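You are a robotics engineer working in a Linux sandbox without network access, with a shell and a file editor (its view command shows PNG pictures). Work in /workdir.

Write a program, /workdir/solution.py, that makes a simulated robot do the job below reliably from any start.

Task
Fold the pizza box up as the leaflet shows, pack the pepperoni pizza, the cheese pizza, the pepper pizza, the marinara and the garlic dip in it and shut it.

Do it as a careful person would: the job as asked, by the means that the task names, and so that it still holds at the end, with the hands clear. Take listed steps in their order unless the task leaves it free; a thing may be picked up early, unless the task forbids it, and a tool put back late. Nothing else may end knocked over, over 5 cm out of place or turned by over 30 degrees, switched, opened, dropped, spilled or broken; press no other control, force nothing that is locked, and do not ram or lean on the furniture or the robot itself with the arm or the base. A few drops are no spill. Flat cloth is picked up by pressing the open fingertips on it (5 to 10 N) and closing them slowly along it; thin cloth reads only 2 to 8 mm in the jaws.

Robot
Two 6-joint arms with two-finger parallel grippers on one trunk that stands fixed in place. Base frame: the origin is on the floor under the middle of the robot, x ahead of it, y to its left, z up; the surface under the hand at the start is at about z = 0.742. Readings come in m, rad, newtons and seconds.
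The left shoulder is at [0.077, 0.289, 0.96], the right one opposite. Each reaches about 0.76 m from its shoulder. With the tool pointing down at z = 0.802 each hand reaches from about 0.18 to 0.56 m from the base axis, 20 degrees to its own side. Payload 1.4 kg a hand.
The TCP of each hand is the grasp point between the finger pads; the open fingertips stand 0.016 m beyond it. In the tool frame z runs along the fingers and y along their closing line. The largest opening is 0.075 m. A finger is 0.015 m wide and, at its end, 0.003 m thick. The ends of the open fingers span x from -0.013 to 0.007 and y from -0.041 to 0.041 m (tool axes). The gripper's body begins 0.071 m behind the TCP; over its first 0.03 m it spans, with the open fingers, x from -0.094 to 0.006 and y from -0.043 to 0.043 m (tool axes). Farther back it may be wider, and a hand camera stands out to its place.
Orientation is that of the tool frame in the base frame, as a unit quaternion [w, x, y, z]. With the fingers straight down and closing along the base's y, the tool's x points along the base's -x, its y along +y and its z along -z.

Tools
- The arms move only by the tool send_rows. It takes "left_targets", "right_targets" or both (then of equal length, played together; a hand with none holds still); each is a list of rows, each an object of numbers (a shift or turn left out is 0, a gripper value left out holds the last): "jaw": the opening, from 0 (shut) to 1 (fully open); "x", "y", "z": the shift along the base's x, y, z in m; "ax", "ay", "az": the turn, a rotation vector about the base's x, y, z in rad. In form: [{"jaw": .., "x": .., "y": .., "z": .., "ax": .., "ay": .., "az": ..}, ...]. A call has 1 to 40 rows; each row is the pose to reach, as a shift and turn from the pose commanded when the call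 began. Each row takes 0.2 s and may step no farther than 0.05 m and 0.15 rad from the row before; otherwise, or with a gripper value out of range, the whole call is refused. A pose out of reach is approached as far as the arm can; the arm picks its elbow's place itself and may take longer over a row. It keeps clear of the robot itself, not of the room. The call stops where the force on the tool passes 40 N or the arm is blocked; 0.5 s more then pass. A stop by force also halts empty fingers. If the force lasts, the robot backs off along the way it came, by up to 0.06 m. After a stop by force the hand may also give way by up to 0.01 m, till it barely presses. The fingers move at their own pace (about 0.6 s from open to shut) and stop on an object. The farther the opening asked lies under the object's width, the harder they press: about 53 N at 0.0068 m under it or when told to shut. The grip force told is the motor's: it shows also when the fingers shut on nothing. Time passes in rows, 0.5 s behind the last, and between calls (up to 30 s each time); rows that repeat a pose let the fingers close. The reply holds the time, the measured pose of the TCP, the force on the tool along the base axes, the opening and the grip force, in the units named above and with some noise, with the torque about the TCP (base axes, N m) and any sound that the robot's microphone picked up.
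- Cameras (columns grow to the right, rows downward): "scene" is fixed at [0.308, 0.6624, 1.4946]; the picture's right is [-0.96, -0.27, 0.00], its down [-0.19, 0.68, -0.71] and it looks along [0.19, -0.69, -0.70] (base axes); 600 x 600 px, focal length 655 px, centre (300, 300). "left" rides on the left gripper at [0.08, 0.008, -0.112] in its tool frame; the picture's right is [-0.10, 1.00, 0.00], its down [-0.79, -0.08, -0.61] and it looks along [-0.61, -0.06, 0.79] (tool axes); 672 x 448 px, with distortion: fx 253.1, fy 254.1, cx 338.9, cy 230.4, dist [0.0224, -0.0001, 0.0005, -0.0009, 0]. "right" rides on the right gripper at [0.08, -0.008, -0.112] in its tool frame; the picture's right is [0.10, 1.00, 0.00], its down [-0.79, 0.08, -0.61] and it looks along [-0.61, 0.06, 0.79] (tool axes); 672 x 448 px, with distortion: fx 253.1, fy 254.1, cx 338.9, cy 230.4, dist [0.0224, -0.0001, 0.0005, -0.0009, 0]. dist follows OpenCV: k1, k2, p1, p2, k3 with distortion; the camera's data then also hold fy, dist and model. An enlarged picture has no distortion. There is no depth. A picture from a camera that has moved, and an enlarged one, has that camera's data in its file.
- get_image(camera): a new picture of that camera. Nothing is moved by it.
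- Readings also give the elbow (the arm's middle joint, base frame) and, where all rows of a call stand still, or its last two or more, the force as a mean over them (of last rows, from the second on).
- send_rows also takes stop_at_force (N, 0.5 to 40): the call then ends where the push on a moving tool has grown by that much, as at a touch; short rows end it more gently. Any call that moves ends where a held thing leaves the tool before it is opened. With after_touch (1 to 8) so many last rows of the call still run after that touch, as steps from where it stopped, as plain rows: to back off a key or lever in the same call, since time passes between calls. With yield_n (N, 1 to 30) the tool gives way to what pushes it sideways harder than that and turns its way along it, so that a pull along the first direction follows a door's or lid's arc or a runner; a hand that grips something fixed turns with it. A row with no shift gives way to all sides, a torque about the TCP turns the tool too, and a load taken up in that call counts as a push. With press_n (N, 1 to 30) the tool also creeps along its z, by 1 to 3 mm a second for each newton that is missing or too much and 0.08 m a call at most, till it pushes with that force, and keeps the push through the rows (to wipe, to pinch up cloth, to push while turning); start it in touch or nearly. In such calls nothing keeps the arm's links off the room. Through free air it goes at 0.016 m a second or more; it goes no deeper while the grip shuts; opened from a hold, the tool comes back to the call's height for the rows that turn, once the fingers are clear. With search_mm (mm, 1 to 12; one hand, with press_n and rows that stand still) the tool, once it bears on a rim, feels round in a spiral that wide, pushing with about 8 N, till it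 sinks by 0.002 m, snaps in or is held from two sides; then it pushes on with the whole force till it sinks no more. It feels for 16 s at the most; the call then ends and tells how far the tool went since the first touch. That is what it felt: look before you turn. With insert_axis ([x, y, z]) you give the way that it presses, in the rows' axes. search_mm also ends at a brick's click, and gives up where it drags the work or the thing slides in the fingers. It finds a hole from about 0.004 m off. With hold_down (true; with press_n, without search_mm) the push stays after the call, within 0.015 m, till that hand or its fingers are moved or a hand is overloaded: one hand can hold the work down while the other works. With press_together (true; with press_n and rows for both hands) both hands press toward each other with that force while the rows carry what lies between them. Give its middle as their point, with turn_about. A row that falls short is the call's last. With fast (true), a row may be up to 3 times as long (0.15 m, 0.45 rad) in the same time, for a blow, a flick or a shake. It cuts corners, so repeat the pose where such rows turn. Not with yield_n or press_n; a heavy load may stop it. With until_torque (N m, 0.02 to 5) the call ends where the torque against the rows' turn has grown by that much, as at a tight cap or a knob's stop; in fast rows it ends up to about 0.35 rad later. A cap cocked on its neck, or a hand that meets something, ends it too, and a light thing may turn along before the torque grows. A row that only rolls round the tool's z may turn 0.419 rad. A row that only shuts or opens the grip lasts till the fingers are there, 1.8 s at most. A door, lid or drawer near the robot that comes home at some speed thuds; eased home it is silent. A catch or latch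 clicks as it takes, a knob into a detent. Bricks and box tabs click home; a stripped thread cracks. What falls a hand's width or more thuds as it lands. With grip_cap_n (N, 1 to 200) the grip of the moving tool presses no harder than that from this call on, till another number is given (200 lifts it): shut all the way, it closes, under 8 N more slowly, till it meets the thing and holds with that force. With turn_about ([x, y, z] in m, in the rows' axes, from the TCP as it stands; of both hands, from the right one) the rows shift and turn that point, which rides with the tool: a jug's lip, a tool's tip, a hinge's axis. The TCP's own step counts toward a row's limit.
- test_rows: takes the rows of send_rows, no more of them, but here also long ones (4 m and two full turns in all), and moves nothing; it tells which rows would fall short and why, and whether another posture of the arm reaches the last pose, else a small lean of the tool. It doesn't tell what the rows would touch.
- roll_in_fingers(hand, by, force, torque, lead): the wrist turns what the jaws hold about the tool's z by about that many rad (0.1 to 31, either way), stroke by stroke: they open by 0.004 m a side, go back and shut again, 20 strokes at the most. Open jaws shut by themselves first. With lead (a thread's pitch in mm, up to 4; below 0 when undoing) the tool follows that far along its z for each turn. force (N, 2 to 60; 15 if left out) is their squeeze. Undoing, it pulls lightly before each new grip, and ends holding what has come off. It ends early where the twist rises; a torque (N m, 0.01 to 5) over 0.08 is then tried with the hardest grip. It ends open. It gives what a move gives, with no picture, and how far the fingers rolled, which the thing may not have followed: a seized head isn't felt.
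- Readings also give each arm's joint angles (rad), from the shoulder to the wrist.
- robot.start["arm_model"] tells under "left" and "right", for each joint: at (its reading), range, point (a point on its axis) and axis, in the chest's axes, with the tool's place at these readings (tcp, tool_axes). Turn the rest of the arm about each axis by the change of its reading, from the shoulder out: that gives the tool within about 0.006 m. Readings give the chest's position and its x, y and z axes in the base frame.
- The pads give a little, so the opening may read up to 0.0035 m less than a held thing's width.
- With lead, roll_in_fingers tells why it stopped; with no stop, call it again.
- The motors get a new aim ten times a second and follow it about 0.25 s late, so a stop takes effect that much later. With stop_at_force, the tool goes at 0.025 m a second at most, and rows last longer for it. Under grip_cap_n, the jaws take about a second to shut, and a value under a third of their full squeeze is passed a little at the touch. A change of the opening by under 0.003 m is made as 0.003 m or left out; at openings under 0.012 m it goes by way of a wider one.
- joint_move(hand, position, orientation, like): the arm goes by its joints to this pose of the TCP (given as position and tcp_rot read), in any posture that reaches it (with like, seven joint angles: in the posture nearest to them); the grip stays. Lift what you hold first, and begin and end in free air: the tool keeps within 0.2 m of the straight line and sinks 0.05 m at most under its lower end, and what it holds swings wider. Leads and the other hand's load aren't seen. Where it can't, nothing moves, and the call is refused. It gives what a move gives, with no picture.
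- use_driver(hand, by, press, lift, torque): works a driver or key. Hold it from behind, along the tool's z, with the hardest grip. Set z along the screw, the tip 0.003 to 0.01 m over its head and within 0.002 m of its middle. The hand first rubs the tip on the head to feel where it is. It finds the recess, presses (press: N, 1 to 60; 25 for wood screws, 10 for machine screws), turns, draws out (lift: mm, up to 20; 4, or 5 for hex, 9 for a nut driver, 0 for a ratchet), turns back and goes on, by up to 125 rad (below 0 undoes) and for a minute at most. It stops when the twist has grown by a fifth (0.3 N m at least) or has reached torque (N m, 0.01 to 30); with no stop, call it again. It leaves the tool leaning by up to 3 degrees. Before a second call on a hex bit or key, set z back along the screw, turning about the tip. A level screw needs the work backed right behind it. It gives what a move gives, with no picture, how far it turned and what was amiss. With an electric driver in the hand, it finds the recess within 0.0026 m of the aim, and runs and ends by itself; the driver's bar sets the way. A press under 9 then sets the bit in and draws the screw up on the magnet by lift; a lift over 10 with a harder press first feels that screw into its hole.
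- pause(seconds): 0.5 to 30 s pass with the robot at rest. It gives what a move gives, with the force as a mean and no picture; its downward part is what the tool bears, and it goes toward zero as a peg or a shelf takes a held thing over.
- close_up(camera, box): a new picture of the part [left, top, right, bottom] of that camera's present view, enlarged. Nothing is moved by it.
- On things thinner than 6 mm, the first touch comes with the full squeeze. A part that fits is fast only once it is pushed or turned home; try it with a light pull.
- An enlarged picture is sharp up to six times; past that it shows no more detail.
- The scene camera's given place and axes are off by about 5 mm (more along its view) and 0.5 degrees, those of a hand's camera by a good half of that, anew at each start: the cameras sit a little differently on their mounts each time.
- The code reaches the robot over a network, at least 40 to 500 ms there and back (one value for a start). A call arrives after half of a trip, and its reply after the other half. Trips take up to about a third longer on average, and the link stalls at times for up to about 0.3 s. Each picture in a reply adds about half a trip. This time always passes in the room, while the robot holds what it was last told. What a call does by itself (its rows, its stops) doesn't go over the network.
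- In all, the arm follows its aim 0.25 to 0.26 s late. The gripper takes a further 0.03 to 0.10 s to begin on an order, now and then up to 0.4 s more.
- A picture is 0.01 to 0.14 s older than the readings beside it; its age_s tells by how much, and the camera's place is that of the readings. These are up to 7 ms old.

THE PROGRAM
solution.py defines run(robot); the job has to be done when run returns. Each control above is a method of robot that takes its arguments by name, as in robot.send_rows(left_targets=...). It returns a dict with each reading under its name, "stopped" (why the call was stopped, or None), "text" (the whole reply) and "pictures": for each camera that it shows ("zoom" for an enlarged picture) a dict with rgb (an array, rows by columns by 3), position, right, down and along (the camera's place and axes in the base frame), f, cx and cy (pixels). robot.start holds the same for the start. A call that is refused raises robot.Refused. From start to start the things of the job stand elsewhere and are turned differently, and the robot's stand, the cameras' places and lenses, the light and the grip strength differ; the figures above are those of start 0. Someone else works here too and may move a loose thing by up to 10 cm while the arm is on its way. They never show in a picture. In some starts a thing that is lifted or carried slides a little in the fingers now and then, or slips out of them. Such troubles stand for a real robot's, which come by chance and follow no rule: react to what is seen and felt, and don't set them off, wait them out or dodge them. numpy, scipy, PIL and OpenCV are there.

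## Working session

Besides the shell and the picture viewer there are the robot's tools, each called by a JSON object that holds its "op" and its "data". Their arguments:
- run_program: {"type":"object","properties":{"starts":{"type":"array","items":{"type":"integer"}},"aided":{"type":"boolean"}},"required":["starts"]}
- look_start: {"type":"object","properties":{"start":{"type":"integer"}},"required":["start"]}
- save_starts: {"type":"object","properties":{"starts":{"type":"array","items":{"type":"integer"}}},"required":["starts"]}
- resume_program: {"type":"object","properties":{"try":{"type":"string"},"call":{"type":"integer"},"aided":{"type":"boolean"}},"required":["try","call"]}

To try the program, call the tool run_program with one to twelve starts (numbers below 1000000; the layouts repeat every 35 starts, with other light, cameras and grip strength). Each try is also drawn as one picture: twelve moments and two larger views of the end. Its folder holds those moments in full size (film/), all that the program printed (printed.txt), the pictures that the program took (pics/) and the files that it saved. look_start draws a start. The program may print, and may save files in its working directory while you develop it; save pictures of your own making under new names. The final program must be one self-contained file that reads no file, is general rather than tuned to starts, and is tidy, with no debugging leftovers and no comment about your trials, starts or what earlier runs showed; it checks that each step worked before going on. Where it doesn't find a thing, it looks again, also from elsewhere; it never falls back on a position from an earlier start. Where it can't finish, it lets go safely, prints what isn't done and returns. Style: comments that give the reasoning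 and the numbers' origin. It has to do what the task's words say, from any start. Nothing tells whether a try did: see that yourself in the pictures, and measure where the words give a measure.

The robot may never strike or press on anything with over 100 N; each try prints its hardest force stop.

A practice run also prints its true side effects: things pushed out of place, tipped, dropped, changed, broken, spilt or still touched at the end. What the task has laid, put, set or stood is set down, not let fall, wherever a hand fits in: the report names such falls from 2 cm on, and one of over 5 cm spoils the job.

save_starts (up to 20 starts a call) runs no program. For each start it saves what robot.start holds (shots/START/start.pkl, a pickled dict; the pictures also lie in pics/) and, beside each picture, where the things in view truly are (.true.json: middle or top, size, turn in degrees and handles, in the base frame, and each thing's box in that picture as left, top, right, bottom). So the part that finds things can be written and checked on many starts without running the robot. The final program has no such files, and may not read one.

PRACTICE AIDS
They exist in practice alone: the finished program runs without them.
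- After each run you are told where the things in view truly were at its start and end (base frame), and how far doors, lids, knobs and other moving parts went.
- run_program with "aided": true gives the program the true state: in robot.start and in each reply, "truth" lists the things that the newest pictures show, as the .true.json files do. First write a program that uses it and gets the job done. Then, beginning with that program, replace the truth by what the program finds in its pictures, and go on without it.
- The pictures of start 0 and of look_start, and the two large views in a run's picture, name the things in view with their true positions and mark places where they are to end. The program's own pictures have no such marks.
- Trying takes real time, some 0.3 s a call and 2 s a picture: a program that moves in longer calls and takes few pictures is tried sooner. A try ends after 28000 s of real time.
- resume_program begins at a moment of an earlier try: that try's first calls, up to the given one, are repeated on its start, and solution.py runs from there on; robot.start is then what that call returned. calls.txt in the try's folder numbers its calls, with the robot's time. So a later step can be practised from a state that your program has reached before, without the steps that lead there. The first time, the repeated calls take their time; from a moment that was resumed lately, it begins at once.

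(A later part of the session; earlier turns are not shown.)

```bash
cd /workdir && cat src/09_fold*; tools/sm 093 | cut -c1-260
```

```text
# ---------------------------------------------------------------------------------------------
# Moving the box about by a side wall. The wrists bend little, so each part of the job needs the
# box at its own distance.
# ---------------------------------------------------------------------------------------------

Grip = namedtuple("Grip", "along radius slant flip depth skew")


def pinch_step(belief, name, grip, folds, skew=0.0, spare=0.0):
    """The hand on a panel, with the creases at these angles.

    The fingers cross the panel's edge at (along, radius) of its crease's frame and reach that
    depth over it, slanted in its plane from square to the crease. With a skew the panel stands
    across the jaws: its edge on the outer pad, and the inner fingertip on its face.
    """
    frame = (belief.panel(name, folds) @ crease_frame(name, grip.along)
             @ pose((0, grip.radius, -CARD / 2), rx(skew - 90) @ ry(grip.slant)))
    gap = grip.depth * cos(grip.slant) * np.tan(np.radians(skew)) + CARD / cos(skew)
    return fingers_at(frame, (0, -gap / 2, -grip.depth), rz(grip.flip), min(gap + spare, OPEN),
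                      squeeze=not spare, folds=folds)


def spaced(first, last, spacing=15):
    return np.linspace(first, last, 2 + int(abs(last - first) / spacing))


def carry_path(belief, wall, grip, stages):
    """Hold the box by a wall and take it through these poses and crease angles."""
    around = pinch_step(belief, wall, grip, {}, spare=20)
    held = [pinch_step(belief, wall, grip, stage) for stage in [{}, *stages]]
    free = pinch_step(belief, wall, grip, stages[-1], spare=20)
    return [drawn_back(around, grip.depth + 20), around], held, [free, drawn_back(free, grip.depth + 20)]


def take_wall(cell, options):
    """Pinch a side wall. Gives the hand and the rest of the best of these carrying paths."""
    hand, make = cell.reach_for(options, touching=HANDS)
    near, held, leave = make()
    cell.move(hand, near, speed=60)
    cell.move(hand, held[:1], rest=4, grip_cap_n=50)
    cell.check_pinch(hand)
    return hand, held[1:], leave


def slide_path(belief, wall, grip, goal):
    return carry_path(belief, wall, grip, [{"box": between(belief.box, goal, share)} for share in (0.5, 1)])


def slide_options(belief, goal):
    """The hand grips toward the back, where the middle of the box's weight lies."""
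    return [(abs(along - 40) / 30 + abs(slant) / 15, partial(slide_path, belief, wall, Grip(s * along, WALL, slant, flip, 23, 0), goal))
            for (wall, s), along, slant, flip in itertools.product(zip(HANDS, (1, -1)), (0, -35, 35), (0, -15, 15, -30, 30), (0, 180))
            if belief[wall] > 60]


def slide_box(cell, goal):
    hand, held, leave = take_wall(cell, slide_options(cell.belief, goal))
    cell.move(hand, held, speed=80)
    cell.work(hand, held[-1:], most=4)
    cell.move(hand, leave, speed=80)
    cell.belief.put_box(goal)
    cell.belief.box_may_slide(6)
    cell.inspect(hand)


def in_lane(cell, x, yaw=None, left=0):
    """A pose of the box on its first line or to the left of it, with its middle this far ahead of the robot."""
    place = cell.lane @ pose(((x - cell.lane[0, 3]) / cell.lane[0, 0], left, 0))
    return pose((*place[:2, 3], cell.belief["box"][2]), place[:3, :3] if yaw is None else rz(yaw))


def make_room(cell, places, rate, leeway=40):
    """Slide the box to the place that a task rates best. The first is preferred, and so is staying within its leeway."""
    belief, here = cell.belief, cell.belief.box
    least, best = np.inf, here
    for place in [here, *places]:
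        cost = 10 * np.linalg.norm(place[:2, 3] - places[0][:2, 3]) / leeway + 10 * (place is not here)
        if cost < least:
            belief.put_box(place)
            cost += rate(limit=min(least - cost, cell.TOO_TIGHT))[0]
            belief.put_box(here)
        if cost < least and place is not here:
            cost += cell.choose(slide_options(belief, place), HANDS)[0]
        if cost < least:
            least, best = cost, place
    if best is not here:
        slide_box(cell, best)


def approach(cell, distance, leeway, *task, **more):
    """Bring the box to about this distance, or to wherever a task has room, and reach for it."""
    places = [in_lane(cell, distance + share * leeway) for share in (0, -0.5, 0.5, -1, 1, 1.5)]
    make_room(cell, places, partial(cell.choose, *task, **more), leeway)
    return cell.reach_for(*task, **more)


# ---------------------------------------------------------------------------------------------
# Folding. A crease takes about 0.15 N m. Pushed with a fingertip, that bends the soft arm by
# centimetres; turned in a pinch, by a degree. So flaps are pinched wherever the wrist allows.
# ---------------------------------------------------------------------------------------------

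KEPT = 0.6       # the share of a bend that a crease keeps ...
SETTING = 30     # ... when it has been held for so many seconds
FARTHEST = 155   # a crease bends no farther
ENOUGH_TO_PINCH = 25    # a flatter flap gives the jaws too little lever to stand it up


def prise_path(belief, name, tilt, along, lean, flip, dip):
    """One fingertip pins the blank, the other pad catches a flap's edge, and the hand tips over.

    The outer tip first dips to the table, which is a card's thickness or 2.3 degrees lower. Card slips at
    0.4 of its load, so the arm pushes inward to share the squeeze between the pinning tip and the table.
    """
    frame, width = belief.box @ crease_frame(name, along), width_of(name)
    gap, spare, force = OPEN - 1, 5, 28
    pin = np.array([0, spare + width - gap, CARD / 2 + 5.5 * sin(abs(lean))])

    def step(angle, span, down=0, inward=0):
        step = fingers_at(frame, pin + rx(angle) @ (0, span / 2, 0), rx(angle) @ ry(lean) @ rz(flip), span)
        return bearing_on(step, apply(frame, pin + (0, 12 * (angle < 0), 0)), frame[:3, :3] @ (0, -inward, -down))

    def gripping(angle, inward):
        span = -pin[1] * cos(angle) + np.sqrt(width ** 2 - (pin[1] * sin(angle)) ** 2)
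        return step(angle, span, force, inward)._replace(gap=span - 18)

    over, free = step(-dip, gap), step(tilt, gap)
    lift = [gripping(share * tilt, 6.5 - 2 * share) for share in (0, 0.5, 1)]
    return ([raised(over, 25), raised(over, 8)], [over, step(-dip, gap, force)], [gripping(-dip, 8.5)], lift,
            [step(tilt, gap, force), free, raised(free, 25)])


def prise(cell, name, places, distance, dip):
    """Bend a flap that lies too flat to be pinched. It gains about 18 degrees each time."""
    belief = cell.belief
    options = [(abs(along) / 30 + abs(lean), partial(prise_path, belief, name, 27, along, lean, flip, dip))
               for along, lean, flip in itertools.product(places, (0, -12, 12), (0, 180))]
    hand, make = approach(cell, *distance, options, touching=(name, PANELS[name][0]))
    near, down, catch, lift, leave = make()
    cell.settle(hand, near[1:])
    cell.move(hand, down, speed=50)
    cell.move(hand, catch, rest=2, grip_cap_n=19)
    cell.move(hand, lift, speed=70)
    cell.wait(SETTING)
    show(cell,hand,'lifted')    # DEV
    cell.move(hand, leave[:1], speed=20, rest=2)
    cell.move(hand, leave[1:], speed=80, rest=1)
    belief.box_may_slide(5)
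    belief.assume(name, belief[name] + 18, 10)
    # This view is along the crease. From over the box's middle, two angles can look alike.
    belief.see_box(cell.picture(hand))
    belief.box_may_slide(3)
    cell.inspect(hand)


def fold_path(belief, name, grip, farthest, others, weight_at=None, pressed=0):
    """Turn a panel in a pinch while other creases go to their angles, and keep a point of the box pressed down.

    Where the hand can't lie flat enough, the jaws ease and the upper fingertip presses the panel down for the last degrees.
    """
    first, final = belief[name], KEPT * farthest

    def step(angle, share, skew=0.0):
        folds = {other: belief[other] + share * (goal - belief[other]) for other, goal in others.items()}
        step = pinch_step(belief, name, grip, {**folds, name: angle}, skew)
        return step if weight_at is None or skew else bearing_on(step, apply(belief.box, weight_at), (0, 0, -4))

    around = pinch_step(belief, name, grip, {}, grip.skew, 18 + 10 * sin(grip.slant) ** 2)
    shut = pinch_step(belief, name, grip, {}, grip.skew)
    upright = [step(first + grip.skew - skew, 0, skew) for skew in spaced(grip.skew, 0)[1:]]
    angles = spaced(first + grip.skew, farthest - pressed)[1:]
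    over = [step(angle, number / len(angles)) for number, angle in enumerate(angles, 1)]
    last = max(final, first + grip.skew)
    back = [step(angle, 1) for angle in spaced(farthest - pressed, last)[1:]]
    if pressed:    # half way between straight down and square to the panel, neither the fingertip nor the box slides
        force = 15 * unit(belief.panel(name, {name: farthest})[:3, 2] - (0, 0, 1))
        loaded = bearing_on(over[-1], apply(over[-1].tool, TIP), force)
        eased = raised(loaded, -7)._replace(gap=CARD + 3 + grip.depth * sin(pressed), push=loaded.push, squeeze=False)
        over, back = over + [loaded, eased], [loaded, over[-1]] + back
    free = pinch_step(belief, name, grip, {**others, name: final}, last - final, 30)
    return ([drawn_back(around, grip.depth + 20), around], [shut] + upright, over,
            back + [raised(back[-1], 0), free, drawn_back(free, grip.depth + 20)])


def fold(cell, name, hand, make, grip_force):
    """Pinch a flap, bend it beyond its place and hold it while the crease sets."""
    belief = cell.belief
    near, upright, over, leave = make()
    cell.settle(hand, near)
    cell.move(hand, upright[:1], rest=2, grip_cap_n=25)
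    cell.move(hand, upright[1:], speed=50, rest=2)
    belief.loosen(name, 15)    # it is sought anew if the pinch has missed
    cell.check_pinch(hand)
    cell.move(hand, over, speed=90, grip_cap_n=grip_force)
    show(cell,hand,'over')    # DEV
    cell.wait(SETTING)
    show(cell,hand,'set')    # DEV
    cell.move(hand, leave, speed=90)
    belief.box_may_slide(6)
    for crease, angle in leave[-1].folds.items():
        belief.assume(crease, angle, 10 if carries(name, crease) or crease in belief.row_of(name) else 3)
    cell.inspect(hand)


def fold_flap(cell, name, farthest, attempt):
    """Fold a side wall or one of the lid's flaps, which has to lie well within reach for that."""
    belief, width = cell.belief, width_of(name)
    ends = far_edge(name)[:, 0]
    places = np.unique(np.clip((0, -25, 25, -50, 50), ends.min() + 6, ends.max() - 6))
    distance = (400, 80) if name in HANDS else (252, 20)
    for error in np.roll((0, -0.9, 0.9), -attempt):    # the wrist's true tilt is uncertain by a degree
        if belief[name] < ENOUGH_TO_PINCH:
            prise(cell, name, places, distance, (3.3 if name == "lip" else 4.1) + error)
    if belief[name] < ENOUGH_TO_PINCH:
        return
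    ears = {ear: -22 for ear in CREASES if PANELS[ear][0] == name}    # they meet the blank and bend back
    options = []
    # The side flaps have half a millimetre to spare inside the walls, so they need all the bend there is.
    endings = [(0, 10), (0, 14)] if "flap" in name else [(0, 0), (3, 0), (6, 0)]
    for along, slant, flip, lean, less, (short, pressed) in itertools.product(
            places, (0, -12, 12, -20, 20, -28, 28), (0, 180), (0, 8, -8, 16), (0, 3, 6), endings):
        depth = max(min(width * sin(belief[name]) - 2, 20) - less, 10)
        grip = Grip(along, width, slant, flip, depth, max(0, 90 - lean - belief[name]))
        if grip.skew <= 90 - ENOUGH_TO_PINCH:
            options.append((abs(along) / 30 + abs(slant) / 8 + abs(lean) / 8 + less + 2 * short + pressed / 2,
                            partial(fold_path, belief, name, grip, farthest - short, ears, None, pressed)))
    fold(cell, name, *approach(cell, *distance, options, [name]), 40)


def fold_ear(cell, name, farthest, attempt):
    """Turn an ear in by its upper edge; where the wrist can't turn that far, a part of the way."""
    belief, wall = cell.belief, PANELS[name][0]
    up = np.sign(crease_frame(name)[1, 0] * crease_frame(name)[1, 3])    # the way along the crease to the top edge
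    options = [(abs(slant) / 8 + less / 3 + (radius - 40) / 4 + skew / 3,
                partial(fold_path, belief, name, Grip(up * 22, radius, up * 90 + slant, flip, depth, skew),
                        min(farthest + 3 * attempt, FARTHEST + 3) - less, {wall: 88}, crease_frame(wall)[:3, 3]))
               for (radius, depth), slant, flip, skew, less
               in itertools.product(((40, 23), (49, 21)), (0, -15, 15), (0, 180), (0, 12, 22), (0, 8, 25, 45, 60, 75, 88))
               if KEPT * (farthest - less) > belief[name] + 12 or less == 0]
    fold(cell, name, *approach(cell, 400, 60, options, [name], held=ANYWHERE), 45)


def tipped(box, crease, angle):
    """The box's pose when it is tipped over one of the base's creases."""
    frame = crease_frame(crease)
    return box @ about(frame[:3, 3], -np.radians(angle) * frame[:3, 0])


def tip_path(belief, wall, grip, crease, farthest):
    first, final = belief[crease], 0.5 * farthest
    stages = [{"box": tipped(belief.box, crease, angle), crease: max(angle, first)} for angle in spaced(0, farthest)[1:]]
    stages += [{"box": tipped(belief.box, crease, angle), crease: max(angle, final)} for angle in spaced(farthest, 0)[1:]]
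    return carry_path(belief, wall, grip, stages)


def tip_box(cell, crease, farthest, distance, hold):
    """Tip the box by a side wall, so that the table bends the panels beyond a crease."""
    belief = cell.belief
    options = [(abs(along) / 30 + abs(slant) / 15 + less,
                partial(tip_path, belief, wall, Grip(along, WALL, slant, flip, 28, 0), crease, farthest - less))
               for wall, along, slant, flip, less in itertools.product(HANDS, (0, -35, 35), (0, -15, 15, -30, 30, -48, 48), (0, 180), (0, 10, 20))]
    make_room(cell, [in_lane(cell, distance + more) for more in (0, -30, 30)], partial(cell.choose, options, HANDS))
    hand, held, leave = take_wall(cell, options)
    cell.move(hand, held[:len(held) // 2], speed=80)
    show(cell,hand,'tipped');snap(cell,r=250)    # DEV
    cell.wait(hold)
    cell.move(hand, held[len(held) // 2:] + leave, speed=80)
    belief.box_may_slide(8)
    for name in belief.row_of(crease):
        belief.loosen(name, 3)
    belief.assume(crease, leave[-1].folds[crease], 10)
    cell.inspect(hand, 2)


105: T | 1 93 | 90 | 82 | 56 85 | 75 92 | 45 88 | 0 0 0 1 | 88 | 93 | 66 | 41 | 7 | 7 | 9 | 7 | 8 | 180 
106: | 91 | 90 | 83 | 56 85 | 75 92 | 45 84 | 1 | 90 | 93 | 67 | 42 | 4 | 6 | 6 | 5 | 6 | 180 
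107: | 89 | 88 | 84 | 68 85 | 62 86 | 55 88 | 1 | 89 | 93 | 69 | 43 | 9 | 7 | 5 | 5 | 6 | 180 
108: | 91 | 90 | 83 | 55 85 | 75 91 | 91 | 1 | 90 | 92 | 69 | 42 | 8 | 5 | 8 | 6 | 4 | 179 
109: | 90 T | 2 88 | 83 | 67 85 | 63 88 | 55 88 | 1 | 89 | 93 | 65 | 41 | 5 | 7 | 6 | 3 | 6 | 180 
110: | 91 | 88 | 83 | 56 84 | 64 87 | 90 | 1 | 89 | 93 | 68 | 41 | 5 | 8 | 10 | 6 | 8 | 180 
113: | 92 | 89 | 83 | 57 86 | 74 87 | 44 88 | 0 0 0 1 | 90 | 93 | 66 | 42 | 5 | -0 T | -inf 5 | -0 | 6 | 175 180 
114: | 91 | 85 | 37 85 | 47 85 | 85 92 | 86 | 1 | 92 | 93 | 67 | 42 | 9 | 7 | 8 | 5 | 5 | 179 
116: | 92 | 87 | 37 85 | 46 85 | 85 92 | 86 | 1 | 91 | 87 | 66 | 41 | 8 | 5 | 4 | 7 | 4 | 179 
118: | 92 | 85 | 37 84 | 47 85 | 85 92 | 86 93 | 1 | 89 | 92 | 68 | 42 | 5 | 6 | 5 | 7 | 6 | 180 
122: | 91 | 89 | 83 | 55 84 | 75 92 | 91 | 1 | 89 | 93 | 70 | 40 T | -inf 8 | 2 | 6 | 6 | 6 | 179 
77: | 91 | 86 | 46 85 | 47 85 | 85 91 | 44 88 | 1 | 88 | 94 | 65 | 41 | 5 | 6 | 5 | 5 | 6 | 175 180 
```

```bash
cd /workdir && for s in 106 107 108 110 113 114; do echo "== $s"; tools/lg 093_start$s 6 7 | cut -c1-180 | awk '/roll_path/{exit} {print}' | grep -v "snap\|tip_path\|tipped" | head -40; done
```

```text
== 106
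 look 260_right q=0.96 E dbox=[5.9 -6. -1. -0.9] T front=31 L=85 lfe=81 R=86 rfe=83 box=(422 -156 736 y-3 t0)
 look 262_right q=0.97 E front=35(31) 
chose left 11.7 fold_path (inner (15 47 28 180 19 55) 100 {front:4 top:10} (-130 0 0)) [170. -105. 0.3]
 look 267_left q=0.93 E dbox=[3. -4.4 -1.2 -0.7] T top=0
#274 over l tip [-117. 2.8 33. ] err [3.1 -3.2 0.7] rot [-0.2 -0.9 0.3] F [-2.6 3.7 3.9] gap 2.4/25.3 T front=0 inner=99 top=12 box=(421 -158 736 y-3 t0)
#275 set l tip [-116.9 2.6 32.2] err [3.2 -3.3 -0.1] rot [-0.2 -0.8 0.2] F [-2.7 1.8 3.4] gap 2.4/25.1 T inner=101 top=10
 look 281_left q=0.95 E front=4? top=10? inner=60? 
 look 284_right q=0.92 E inner=55(59) T front=11 inner=59 top=3
chose right 2.2 double_path (inner (0 -10 0 0) 162 {front:3 top:6}) [170. 105. 0.]
 look 290_right q=0.93 E inner=55(59) 
#297 work [0.3 -0.2 0. ] r tip [-144.3 1.9 40.5] err [3.6 1.9 1.1] rot [-0. -0.6 0. ] F [-1.5 -0.3 0.6] gap 0.0/0.0 T inner=65
#300 work [0.3 -0.3 -0.6] r tip [-140.7 -1.1 39.8] err [-3.6 -1.1 -1. ] rot [-0.4 1.2 -0.1] F [-1.2 -0.4 0.7] gap 0.0/0.2 T front=12 inner=68
#304 work [1.2 -0.3 -1.1] r tip [-131.6 -1.6 38. ] err [-3.2 -1.6 -0.9] rot [-0.6 0.8 -0.1] F [-3.6 -1. 1.5] gap 0.0/0.1 T front=13 inner=78 top=5
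#309 work [2.7 -0.2 -2.8] r tip [-123.2 -2. 33.1] err [-2.9 -2. -1.3] rot [-0.7 0.9 -0.1] F [-4.2 -1.8 2.2] gap 0.0/0.1 T front=10 inner=100 top=8
#314 work [3.6 0.1 -3.8] r tip [-116.2 -1.9 26.9] err [-2.9 -1.9 -0.8] rot [-0.6 0.9 0.1] F [-3.3 -0.3 3.2] gap 0.0/0.0 T front=8 inner=119 top=9
#318 work [3.6 0.4 -3. ] r tip [-110.8 -2. 16.9] err [-2.7 -2. -2.3] rot [-0.3 0.9 0.2] F [-4. 0.1 2.6] gap 0.0/0.1 T front=5 inner=144
#322 work [2.7 0.5 -2.8] r tip [-102.7 2. 11.1] err [2.4 2. 1.7] rot [0.3 -0.1 0.2] F [-3.6 -1.2 4.4] gap 0.0/0.1 T front=0 inner=155 lfe=82 top=11
#324 doubled r tip [-104.8 2.5 9.3] err [0.4 2.5 -0.2] rot [0.4 0.3 0.2] F [-1.2 0.1 5.3] gap 0.0/0.6 T top=12
== 107
 look 297_right q=0.96 T front=31 lfe=81 R=86 box=(437 -173 737 y3 t0)
chose left 14.1 fold_path (inner (15 47 28 180 19 57) 100 {front:4 top:10} (-130 0 0)) [170. -105. -0.]
#309 over l tip [-118.2 2.5 32.6] err [1.9 -3.5 0.3] rot [-0.3 -0.3 0.3] F [-0.7 0.2 2.9] gap 2.3/24.2 T front=0 inner=99 top=12 box=(436 -175 737 y4 t0)
#310 set l tip [-118.3 2.9 32.4] err [1.7 -3. 0.1] rot [-0.3 -0.4 0.3] F [-1.7 1.6 2.9] gap 2.3/24.3 T inner=100 top=10 box=(436 -174 737 y4 t0)
 look 316_left q=0.94 E front=4? top=10? inner=60? 
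 look 319_right q=0.93 E inner=54(59) T front=11 inner=59 top=3
chose right 8.9 double_path (inner (0 0 0 0) 162 {front:3 top:6}) [170. 105. -0.]
 look 325_right q=0.93 E inner=54(59) 
#332 work [0.4 0.2 -0.5] r tip [-146. 1.1 41.5] err [4.3 1.1 1.2] rot [-0.2 -0.7 0.2] F [-0.8 0.2 0.5] gap 0.0/44.5 T front=12 inner=65
#336 work [0.7 0.3 -1.2] r tip [-139.7 -1.2 41.3] err [-2.3 -1.2 -0.4] rot [-0.3 0.7 0.2] F [-0.8 -0.4 0.9] gap 0.0/45.2 T inner=72 top=4
#339 work [1. 0.4 -2.1] r tip [-130.3 -1.1 38.6] err [-2.1 -1.1 -1.1] rot [-0.1 0.6 0. ] F [-2.6 -0.5 1.6] gap 0.0/45.0 T front=11 inner=82 top=5
#345 work [2.1 0.8 -1.9] r tip [-124.3 -1.7 35. ] err [-4.1 -1.7 -0.1] rot [-0.3 0.9 -0. ] F [-3.9 0.1 1.7] gap 0.0/45.5 T front=14 inner=91 top=7
#350 work [3.3 1.2 -3.2] r tip [-116.6 -1.5 27.1] err [-3.4 -1.5 -1.2] rot [-0.2 0.7 0.1] F [-2.7 -0.9 2.2] gap 0.0/44.8 T front=10 inner=116 top=9
#355 work [3.8 1.6 -3.6] r tip [-111.2 -1.2 18.9] err [-3.1 -1.2 -0.8] rot [-0.4 0.8 0.1] F [-4.4 -2.3 2.7] gap 0.0/45.0 T front=9 inner=140
#359 work [2.2 0.7 -4. ] r tip [-98.6 4.3 11.4] err [6.6 4.3 1.4] rot [0.8 -1.1 0.4] F [-1.9 0.3 4.7] gap 0.0/45.3 T front=3 inner=155 lfe=82 top=12
#361 doubled r tip [-100.8 4.6 9.9] err [4.4 4.6 0. ] rot [0.9 -0.7 0.3] F [-1.1 -0.4 4.4] gap 0.0/45.6 T front=0
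== 108
chose right 0.2 slide_path (right (-35 50 0 180 23 0) (400 -102 743)) None
#250 work [0. 0. 0.] r tip [59.5 -90.9 25. ] err [-1.6 -0.5 -1.4] rot [-0.3 0.2 0.3] F [-1.8 -0.1 0.1] gap 1.9/57.2 T box=(403 -100 744 y1 t0)
 look 253_right q=0.96 E dbox=[-2.4 -0.6 -0.3 0.7] T box=(403 -100 743 y1 t0)
 look 263_left q=0.94 E dbox=[-1.1 2.3 -0.3 0.7] T lfe=82 R=87 box=(402 -105 743 y1 t0)
 look 266_right q=0.94 T front=32
chose left 7.5 fold_path (inner (0 47 28 180 19 58) 120 {front:4 top:10} (-130 0 0)) [235. -105. 0.2]
 look 271_left q=0.92 E dbox=[-4.4 1. -0.4 0.3] 
#276 over l tip [-108. -11.3 26. ] err [3.5 -2.2 -0.5] rot [-0.6 -0.8 0.3] F [-2.7 1.3 3.2] gap 2.6/24.2 T front=3 inner=119 top=12 box=(401 -106 743 y1 t0)
#277 set l tip [-107.9 -11.2 25.8] err [3.5 -2.1 -0.7] rot [-0.6 -0.8 0.2] F [-1.5 1.3 3.6] gap 2.6/24.2 T inner=121 top=10
chose right 1.5 double_path (inner (0 -10 0 0) 162 {front:3 top:6}) [105. 70. 0.]
 look 285_left q=0.88/0.88rf 
 look 288_right q=0.91 E top=9(3) inner=65(72) T front=12 inner=72 top=3
#295 work [-0.3 0.2 1. ] r tip [-134.8 1. 42.8] err [3.1 1. 0.6] rot [-0.1 -0.5 0. ] F [-1. 0.2 0.2] gap 0.3/0.1 T front=13 inner=74
#297 work [-0.6 0. 0.6] r tip [-133.7 0.3 39.8] err [-3.1 0.3 -1. ] rot [0. 0.9 0. ] F [-1.4 0. 1. ] gap 0.3/0.1 T front=14 inner=75
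#300 work [0.9 -0.4 0.2] r tip [-127. -1.4 36.7] err [-3.6 -1.4 -0.9] rot [-0.2 1.2 -0.1] F [-1.8 0.3 0.2] gap 0.0/0.0 T inner=89 top=4
#304 work [2. -0.3 -1.1] r tip [-119.5 -1.4 31.7] err [-2.6 -1.4 -0.8] rot [-0.4 0.9 -0. ] F [-3. 0.1 2. ] gap 0.0/0.0 T front=13 inner=110 top=6
#308 work [2.8 -0.2 -1.7] r tip [-115.2 -1.6 24.6] err [-3.7 -1.6 -1.2] rot [-0.5 0.9 -0. ] F [-5. -0.9 3.2] gap 0.0/0.1 T front=10 inner=128 top=8
#312 work [3.6 -0.1 -2.3] r tip [-108.8 -1.5 17.2] err [-1.3 -1.5 -0.9] rot [-0.4 0.6 0.2] F [-4.6 -0.9 3. ] gap 0.0/0.0 T front=8 inner=149
#314 work [3.1 0.1 -2.4] r tip [-108. -1.1 10.2] err [-2.8 -1.1 0.8] rot [-0.3 0.9 0.1] F [-5.7 0. 5. ] gap 0.0/0.2 T front=0 inner=155 top=10
#316 doubled r tip [-109.5 -0.7 9.2] err [-4.4 -0.7 -0.2] rot [-0.2 1.3 0.2] F [-2.7 -0.7 5.9] gap 0.3/0.0 T top=11
 look 322_right q=0.94 E dbox=[-1.8 0.1 -0.4 0.7] T inner=93
== 110
 look 241_right q=0.95 T front=27 L=86 lfe=81 rbe=87 rfe=83 box=(404 -95 746 y14 t0)
chose left 0.2 slide_path (left (35 50 0 0 23 0) (420 -97 744)) None
#250 work [0. 0. 0.] l tip [58.9 92.6 25.5] err [0.8 3.1 -1. ] rot [0.1 -0.2 -0.2] F [-2.8 1.9 1.1] gap 2.1/55.8 T box=(426 -92 746 y13 t0)
 look 253_left q=0.96 E dbox=[-5.5 -1.5 -1.5 -0. ] 
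chose right 4.5 fold_path (inner (0 47 0 0 17 60) 110 {front:4 top:10} (-130 0 0)) [235. 105. 0.]
 look 255_left q=0.92 E dbox=[-8.1 -2.7 -1.4 -0.1] 
#267 over r tip [-114.9 -0.6 29.9] err [0.7 -0.6 0.2] rot [0.3 -0.5 -0.2] F [-2.5 -2. 2.7] gap 2.5/23.9 T front=6 inner=106 top=11
#268 set r tip [-114.7 -0.6 29.9] err [0.8 -0.6 0.2] rot [0.1 -0.5 -0.3] F [-2.8 -1.1 3.3] gap 2.5/23.7 T inner=107 top=10
chose right 0.8 double_path (inner (0 -10 0 0) 162 {front:3 top:6}) [105. 70. 0.]
 look 280_right q=0.94 E inner=59(63) T front=12 inner=63 top=0
#285 work [0.9 0.4 -0.1] r tip [-139.8 -1.2 41.1] err [3.6 -1.2 -0.1] rot [0.1 -0.8 0.4] F [-1.4 -0.9 0.4] gap 0.0/35.0 T front=13 inner=67 top=3
#287 work [-0.3 0.5 0. ] r tip [-137. -0.7 39.4] err [-2.5 -0.7 -1.7] rot [0.2 0.7 0.4] F [-0.5 -0.2 0.8] gap 0.0/34.5 T front=14 inner=69
#291 work [0.2 0.4 0.9] r tip [-130.1 -1. 37. ] err [-3.6 -1. -1.6] rot [0.1 1.2 0.1] F [-2. -1.1 0.5] gap 0.0/35.1 T front=18 inner=73
#297 work [2.3 0.9 -0.3] r tip [-123.6 -1.8 32.9] err [-4.7 -1.8 -1. ] rot [-0. 1.4 0.2] F [-4.1 -1.5 2.8] gap 0.0/34.8 T inner=92 top=6
#303 work [5. 1.6 -2.3] r tip [-117. -2.2 25.5] err [-4.4 -2.2 -1.6] rot [-0.3 1.2 0.1] F [-5.9 -2.6 4.1] gap 0.0/35.1 T front=15 inner=121 top=9
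#309 work [-1. -0.7 -1.5] r tip [-102.3 4.1 20.7] err [5.6 4.1 1.9] rot [0.7 -0.8 0.6] F [0. 0.8 2.3] gap 0.0/35.6 T front=5 inner=143 lfe=82 rfe=84 top=7
#313 work [-0.5 -0.9 -3.2] r tip [-109.8 -2.2 8.8] err [-4.7 -2.2 -0.6] rot [-0.4 1.7 0.1] F [-1.1 -0.2 5.7] gap 0.0/34.7 T front=0 inner=155 top=8
#315 doubled r tip [-110. -1.5 8.2] err [-4.9 -1.5 -1.2] rot [-0.2 1.7 0.1] F [-1.9 -0.3 6.3] gap 0.0/35.0 
 look 321_right q=0.95 E dbox=[-5. -2.8 -1.5 -0.1] 
== 113
 look 302_right q=0.97 E dbox=[-0.6 -3.4 -0.5 -0.9] T front=32 L=87 lfe=81 R=86 rfe=83 box=(435 -214 733 y-8 t0)
chose right 0.2 slide_path (left (35 50 0 0 23 0) (420 -214 732)) None
 look 306_right q=0.91 E dbox=[-1.6 0. -0.6 -0.6] 
#310 work [0. 0. 0.] r tip [25.3 91.2 27.2] err [1.7 0.4 0.8] rot [-0.1 0. -0.3] F [2.1 0.1 1.3] gap 2.0/50.2 T L=86 box=(424 -215 733 y-10 t0)
 look 313_right q=0.97 E dbox=[-0.3 -2.8 -0.6 -0.4] 
chose left 16.2 fold_path (inner (15 47 28 180 19 55) 90 {front:4 top:10} (-130 0 0)) [170. -105. 0.2]
 look 318_left q=0.88 E dbox=[-3.5 -0.2 -0.5 -0.4] 
#327 over l tip [-124.5 5. 32.5] err [0.5 -1. -1.5] rot [-0.1 -0.9 0.3] F [-2.6 2.4 3.7] gap 2.4/26.8 T front=0 inner=89 top=12 box=(422 -216 733 y-9 t0)
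#328 set l tip [-124.3 5.5 32.4] err [0.7 -0.5 -1.6] rot [-0. -0.9 0.3] F [-2.7 1.9 2.7] gap 2.4/26.9 T inner=90 top=11
chose left 2.2 double_path (inner (0 -10 15 180) 162 {front:3 top:6}) [170. -105. 0.2]
 look 340_left q=0.92 E inner=49(53) T front=11 inner=53 top=3
#347 work [1.1 -0.8 -1.3] l tip [-147.8 -2.1 40.4] err [4.6 -2.1 3.5] rot [-0.6 -0.9 -0.1] F [-0.5 0.7 1.4] gap 0.0/29.0 T inner=56
#351 work [1.1 -0.4 -1.4] l tip [-140.9 0.4 39.4] err [-1.1 0.4 -0.5] rot [-0.1 0.5 -0.2] F [-1.3 3. 1.5] gap 0.0/28.5 T front=14 inner=62 top=4
#355 work [1.5 -0.6 -1.7] l tip [-132.7 1.1 36.6] err [-2.1 1.1 -2.2] rot [0.2 0.5 -0. ] F [-1.9 2. 1.2] gap 0.0/28.6 T front=15 inner=69 top=5
#361 work [2.2 -0.8 -1.1] l tip [-126.8 1. 33.7] err [-5.1 1. -1.2] rot [0.3 1.1 -0.5] F [-4.9 3.4 1. ] gap 0.0/29.3 T front=21 top=6
#367 work [6.2 -1.9 -3.4] l tip [-124.6 0.1 28. ] err [-10.6 0.1 -0.3] rot [0.3 1.5 -0.5] F [-7.1 3.9 4. ] gap 0.0/28.7 T front=23 inner=70
#373 work [9.9 -4.8 -5.5] l tip [-113.7 9.7 7.4] err [-5.4 9.7 -12.1] rot [1.6 1.7 0.1] F [-8.4 5.4 3.1] gap 0.0/29.0 T front=6 inner=85 top=8 box=(438 -213 733 y-12 t0)
#379 work [9. -5.9 -4.1] l tip [-103.5 -2. 16. ] err [1.6 -2. 6.6] rot [-0.7 -0.6 0.2] F [-9. 3.8 5.6] gap 0.0/28.6 T front=16 inner=74 top=7 box=(445 -221 733 y-11 t0)
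#381 doubled l tip [-112.4 2.3 -0.6] err [-7.3 2.3 -10. ] rot [0.5 1.2 -0.3] F [-3.2 1.4 5.5] gap 0.0/28.9 T front=15 inner=75 top=6
 look 387_left q=0.88 T box=(445 -220 733 y-11 t0)
JOB roll the front wall over and lock it #0 -> 0
chose left 3.2 double_path (inner (0 -20 15 180) 162 {front:3 top:6}) [170. -105. 0.2]
 look 393_left q=0.87 E inner=59(53) T front=19 inner=53 top=3
#400 work [0.5 -0.3 -0.8] l tip [-137.6 -0.5 47.8] err [3.8 -0.5 2.2] rot [0. -0.3 -0.2] F [-1.2 0.6 0.3] gap 0.0/18.4 T front=20 inner=55
#403 work [0.3 -0.4 -0.9] l tip [-137. 2. 40.8] err [-3.3 2. -3.8] rot [0.6 1. -0.4] F [-2.1 3. 0.1] gap 0.0/18.2 T inner=54
#409 work [2. -0.9 -1.4] l tip [-128.7 -0.8 39.7] err [-2.9 -0.8 -1.7] rot [0.1 0.5 -0.5] F [-2.7 1.7 2.6] gap 0.0/18.2 T front=25 inner=58 top=4
#415 work [3.8 -0.7 -1.6] l tip [-123.2 -0.7 35.6] err [-4.7 -0.7 -0.3] rot [0.5 1. -0.3] F [-5.8 2.7 1.9] gap 0.0/18.0 T front=32 inner=59
#421 work [7.9 -2.3 -5.3] l tip [-119.4 3.3 25.2] err [-7.2 3.3 -3.1] rot [1.2 1.7 -0.4] F [-8.3 4.5 5.3] gap 0.0/18.0 T front=27 inner=58 box=(450 -219 733 y-12 t0)
#427 work [8.9 -5.3 -3.5] l tip [-109.6 5.8 13.8] err [-1.9 5.8 -5.3] rot [1.1 1. 0.1] F [-9. 7.6 2.7] gap 0.0/18.7 T front=13 inner=69 top=6 box=(464 -222 733 y-14 t0)
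#430 work [8.5 -6.4 -4. ] l tip [-106.3 0.9 8.4] err [-1.4 0.9 -0.5] rot [0.4 0.5 0.1] F [-10.1 10.5 3.8] gap 0.0/17.4 T front=8 inner=74 box=(468 -226 733 y-13 t0)
#432 doubled l tip [-111. 2.6 -0.2] err [-6. 2.6 -9.1] rot [1.1 1.7 -0.3] F [-1.1 0.7 4.2] gap 0.0/18.2 T front=16 inner=66 top=5
 look 438_left q=0.48/0.56front,inner,L/0.66/0.68front,inner,lbe LOST T front=19 inner=53 top=3 box=(466 -224 733 y-13 t0)
 look 438_left q=0.69/0.69lbe,rbe/0.69/0.69lbe,rbe LOST 
 look 438_left q=0.69/0.68lbe,rbe/0.31/0.24back,L,lbe LOST 
 look 438_left q=0.69/0.69lbe,rbe/0.69/0.69lbe,rbe LOST 
 look 442_right q=0.53/0.50lbe,lfe,rbe/0.51back,lbe,lfe/0.89 E front=5(19) inner=95?(53) dbox=[-0.2 -1.1 -0.6 -0.5] 
 look 444_right q=0.87 E front=5(19) inner=69(53) 
JOB roll the front wall over and lock it #1 -> 0
chose right 0.2 slide_path (right (-35 50 0 180 23 0) (420 -214 732)) None
 look 446_right q=0.96 E front=6(19) 
== 114
chose right 0.2 slide_path (right (-35 50 0 180 23 0) (400 -88 748)) None
#256 work [0. 0. 0.] r tip [62.2 -95.5 25.2] err [-1. -0.9 -1.2] rot [-0.3 0.4 0.1] F [-1.7 -0.2 -0.7] gap 2.0/56.2 T box=(393 -91 750 y-6 t0)
 look 269_left q=0.95 E dbox=[8.3 5.9 -2.2 0.3] T L=87 lfe=83 R=84 rfe=83 box=(392 -95 750 y-6 t0)
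 look 272_right q=0.98 T front=31
chose left 6.6 fold_path (inner (0 47 28 180 19 57) 120 {front:4 top:10} (-130 0 0)) [170. -105. 0.]
 look 277_left q=0.94 E dbox=[4.2 3.9 -2.5 -0.3] 
#282 over l tip [-108.9 -10.8 25.3] err [2.6 -1.8 -1.2] rot [-0.2 -1.2 -0. ] F [-2.5 0.7 2.9] gap 2.5/23.7 T front=0 inner=120 top=12 box=(391 -96 750 y-6 t0)
#283 set l tip [-108.8 -10.6 25.2] err [2.7 -1.6 -1.3] rot [-0.2 -1.2 -0. ] F [-2.2 1.2 3.6] gap 2.5/24.1 T inner=122 top=10
chose right 1.5 double_path (inner (0 -10 0 0) 162 {front:3 top:6}) [170. 105. 0.]
 look 294_right q=0.94 E top=9(3) inner=67(72) T front=10 inner=72 top=3
#301 work [0.2 -0.1 -0.5] r tip [-135.2 1.9 41.9] err [3. 1.9 1.1] rot [0.3 -0.5 0.2] F [-0.1 -0.3 0.5] gap 0.0/0.1 T front=11 inner=74
#303 work [-0.1 -0.2 -0.8] r tip [-133.2 -0.9 37. ] err [-2.4 -0.9 -2.7] rot [-0.2 0.8 0.1] F [-0.7 -1.3 0.7] gap 0.0/0.1 T front=12 inner=76
#306 work [1. -0.5 -0. ] r tip [-127.8 -1.3 35.1] err [-4.2 -1.3 -1.6] rot [-0.3 1.2 -0. ] F [-2.1 -0.5 1.1] gap 0.0/0.0 T front=13 inner=86 top=4
#309 work [1.7 -0.5 -0.8] r tip [-120.5 -1.5 32.5] err [-3.5 -1.5 0.7] rot [-0.1 0.9 -0.1] F [-3.8 -0.8 1.4] gap 0.0/0.1 T inner=104 top=6
#314 work [3.3 -0.5 -2.7] r tip [-114.2 -1.4 25. ] err [-2.7 -1.4 -0.5] rot [-0.3 1. -0.2] F [-3.8 1.3 2.5] gap 0.0/0.1 T front=10 inner=126 top=8
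#316 work [3.2 -0.4 -3.2] r tip [-110.8 -1.4 16.9] err [-3.3 -1.4 -0.9] rot [-0.4 0.9 -0.2] F [-4.3 -1. 3.6] gap 0.0/0.1 T front=5 inner=143 top=9
#318 work [2.7 -0.2 -3.1] r tip [-105.7 -0.1 10.3] err [-0.6 -0.1 0.9] rot [-0.1 0.4 0.2] F [-3. 0.1 4.3] gap 0.0/0.0 T front=0 inner=155 top=10
#320 doubled r tip [-107.3 0.1 9.3] err [-2.2 0.1 -0.1] rot [-0.1 0.7 0.2] F [-1.2 0. 6.9] gap 0.0/0.4 T top=11
 look 326_right q=0.96 E dbox=[6.7 3.6 -2.6 0.5] 
```

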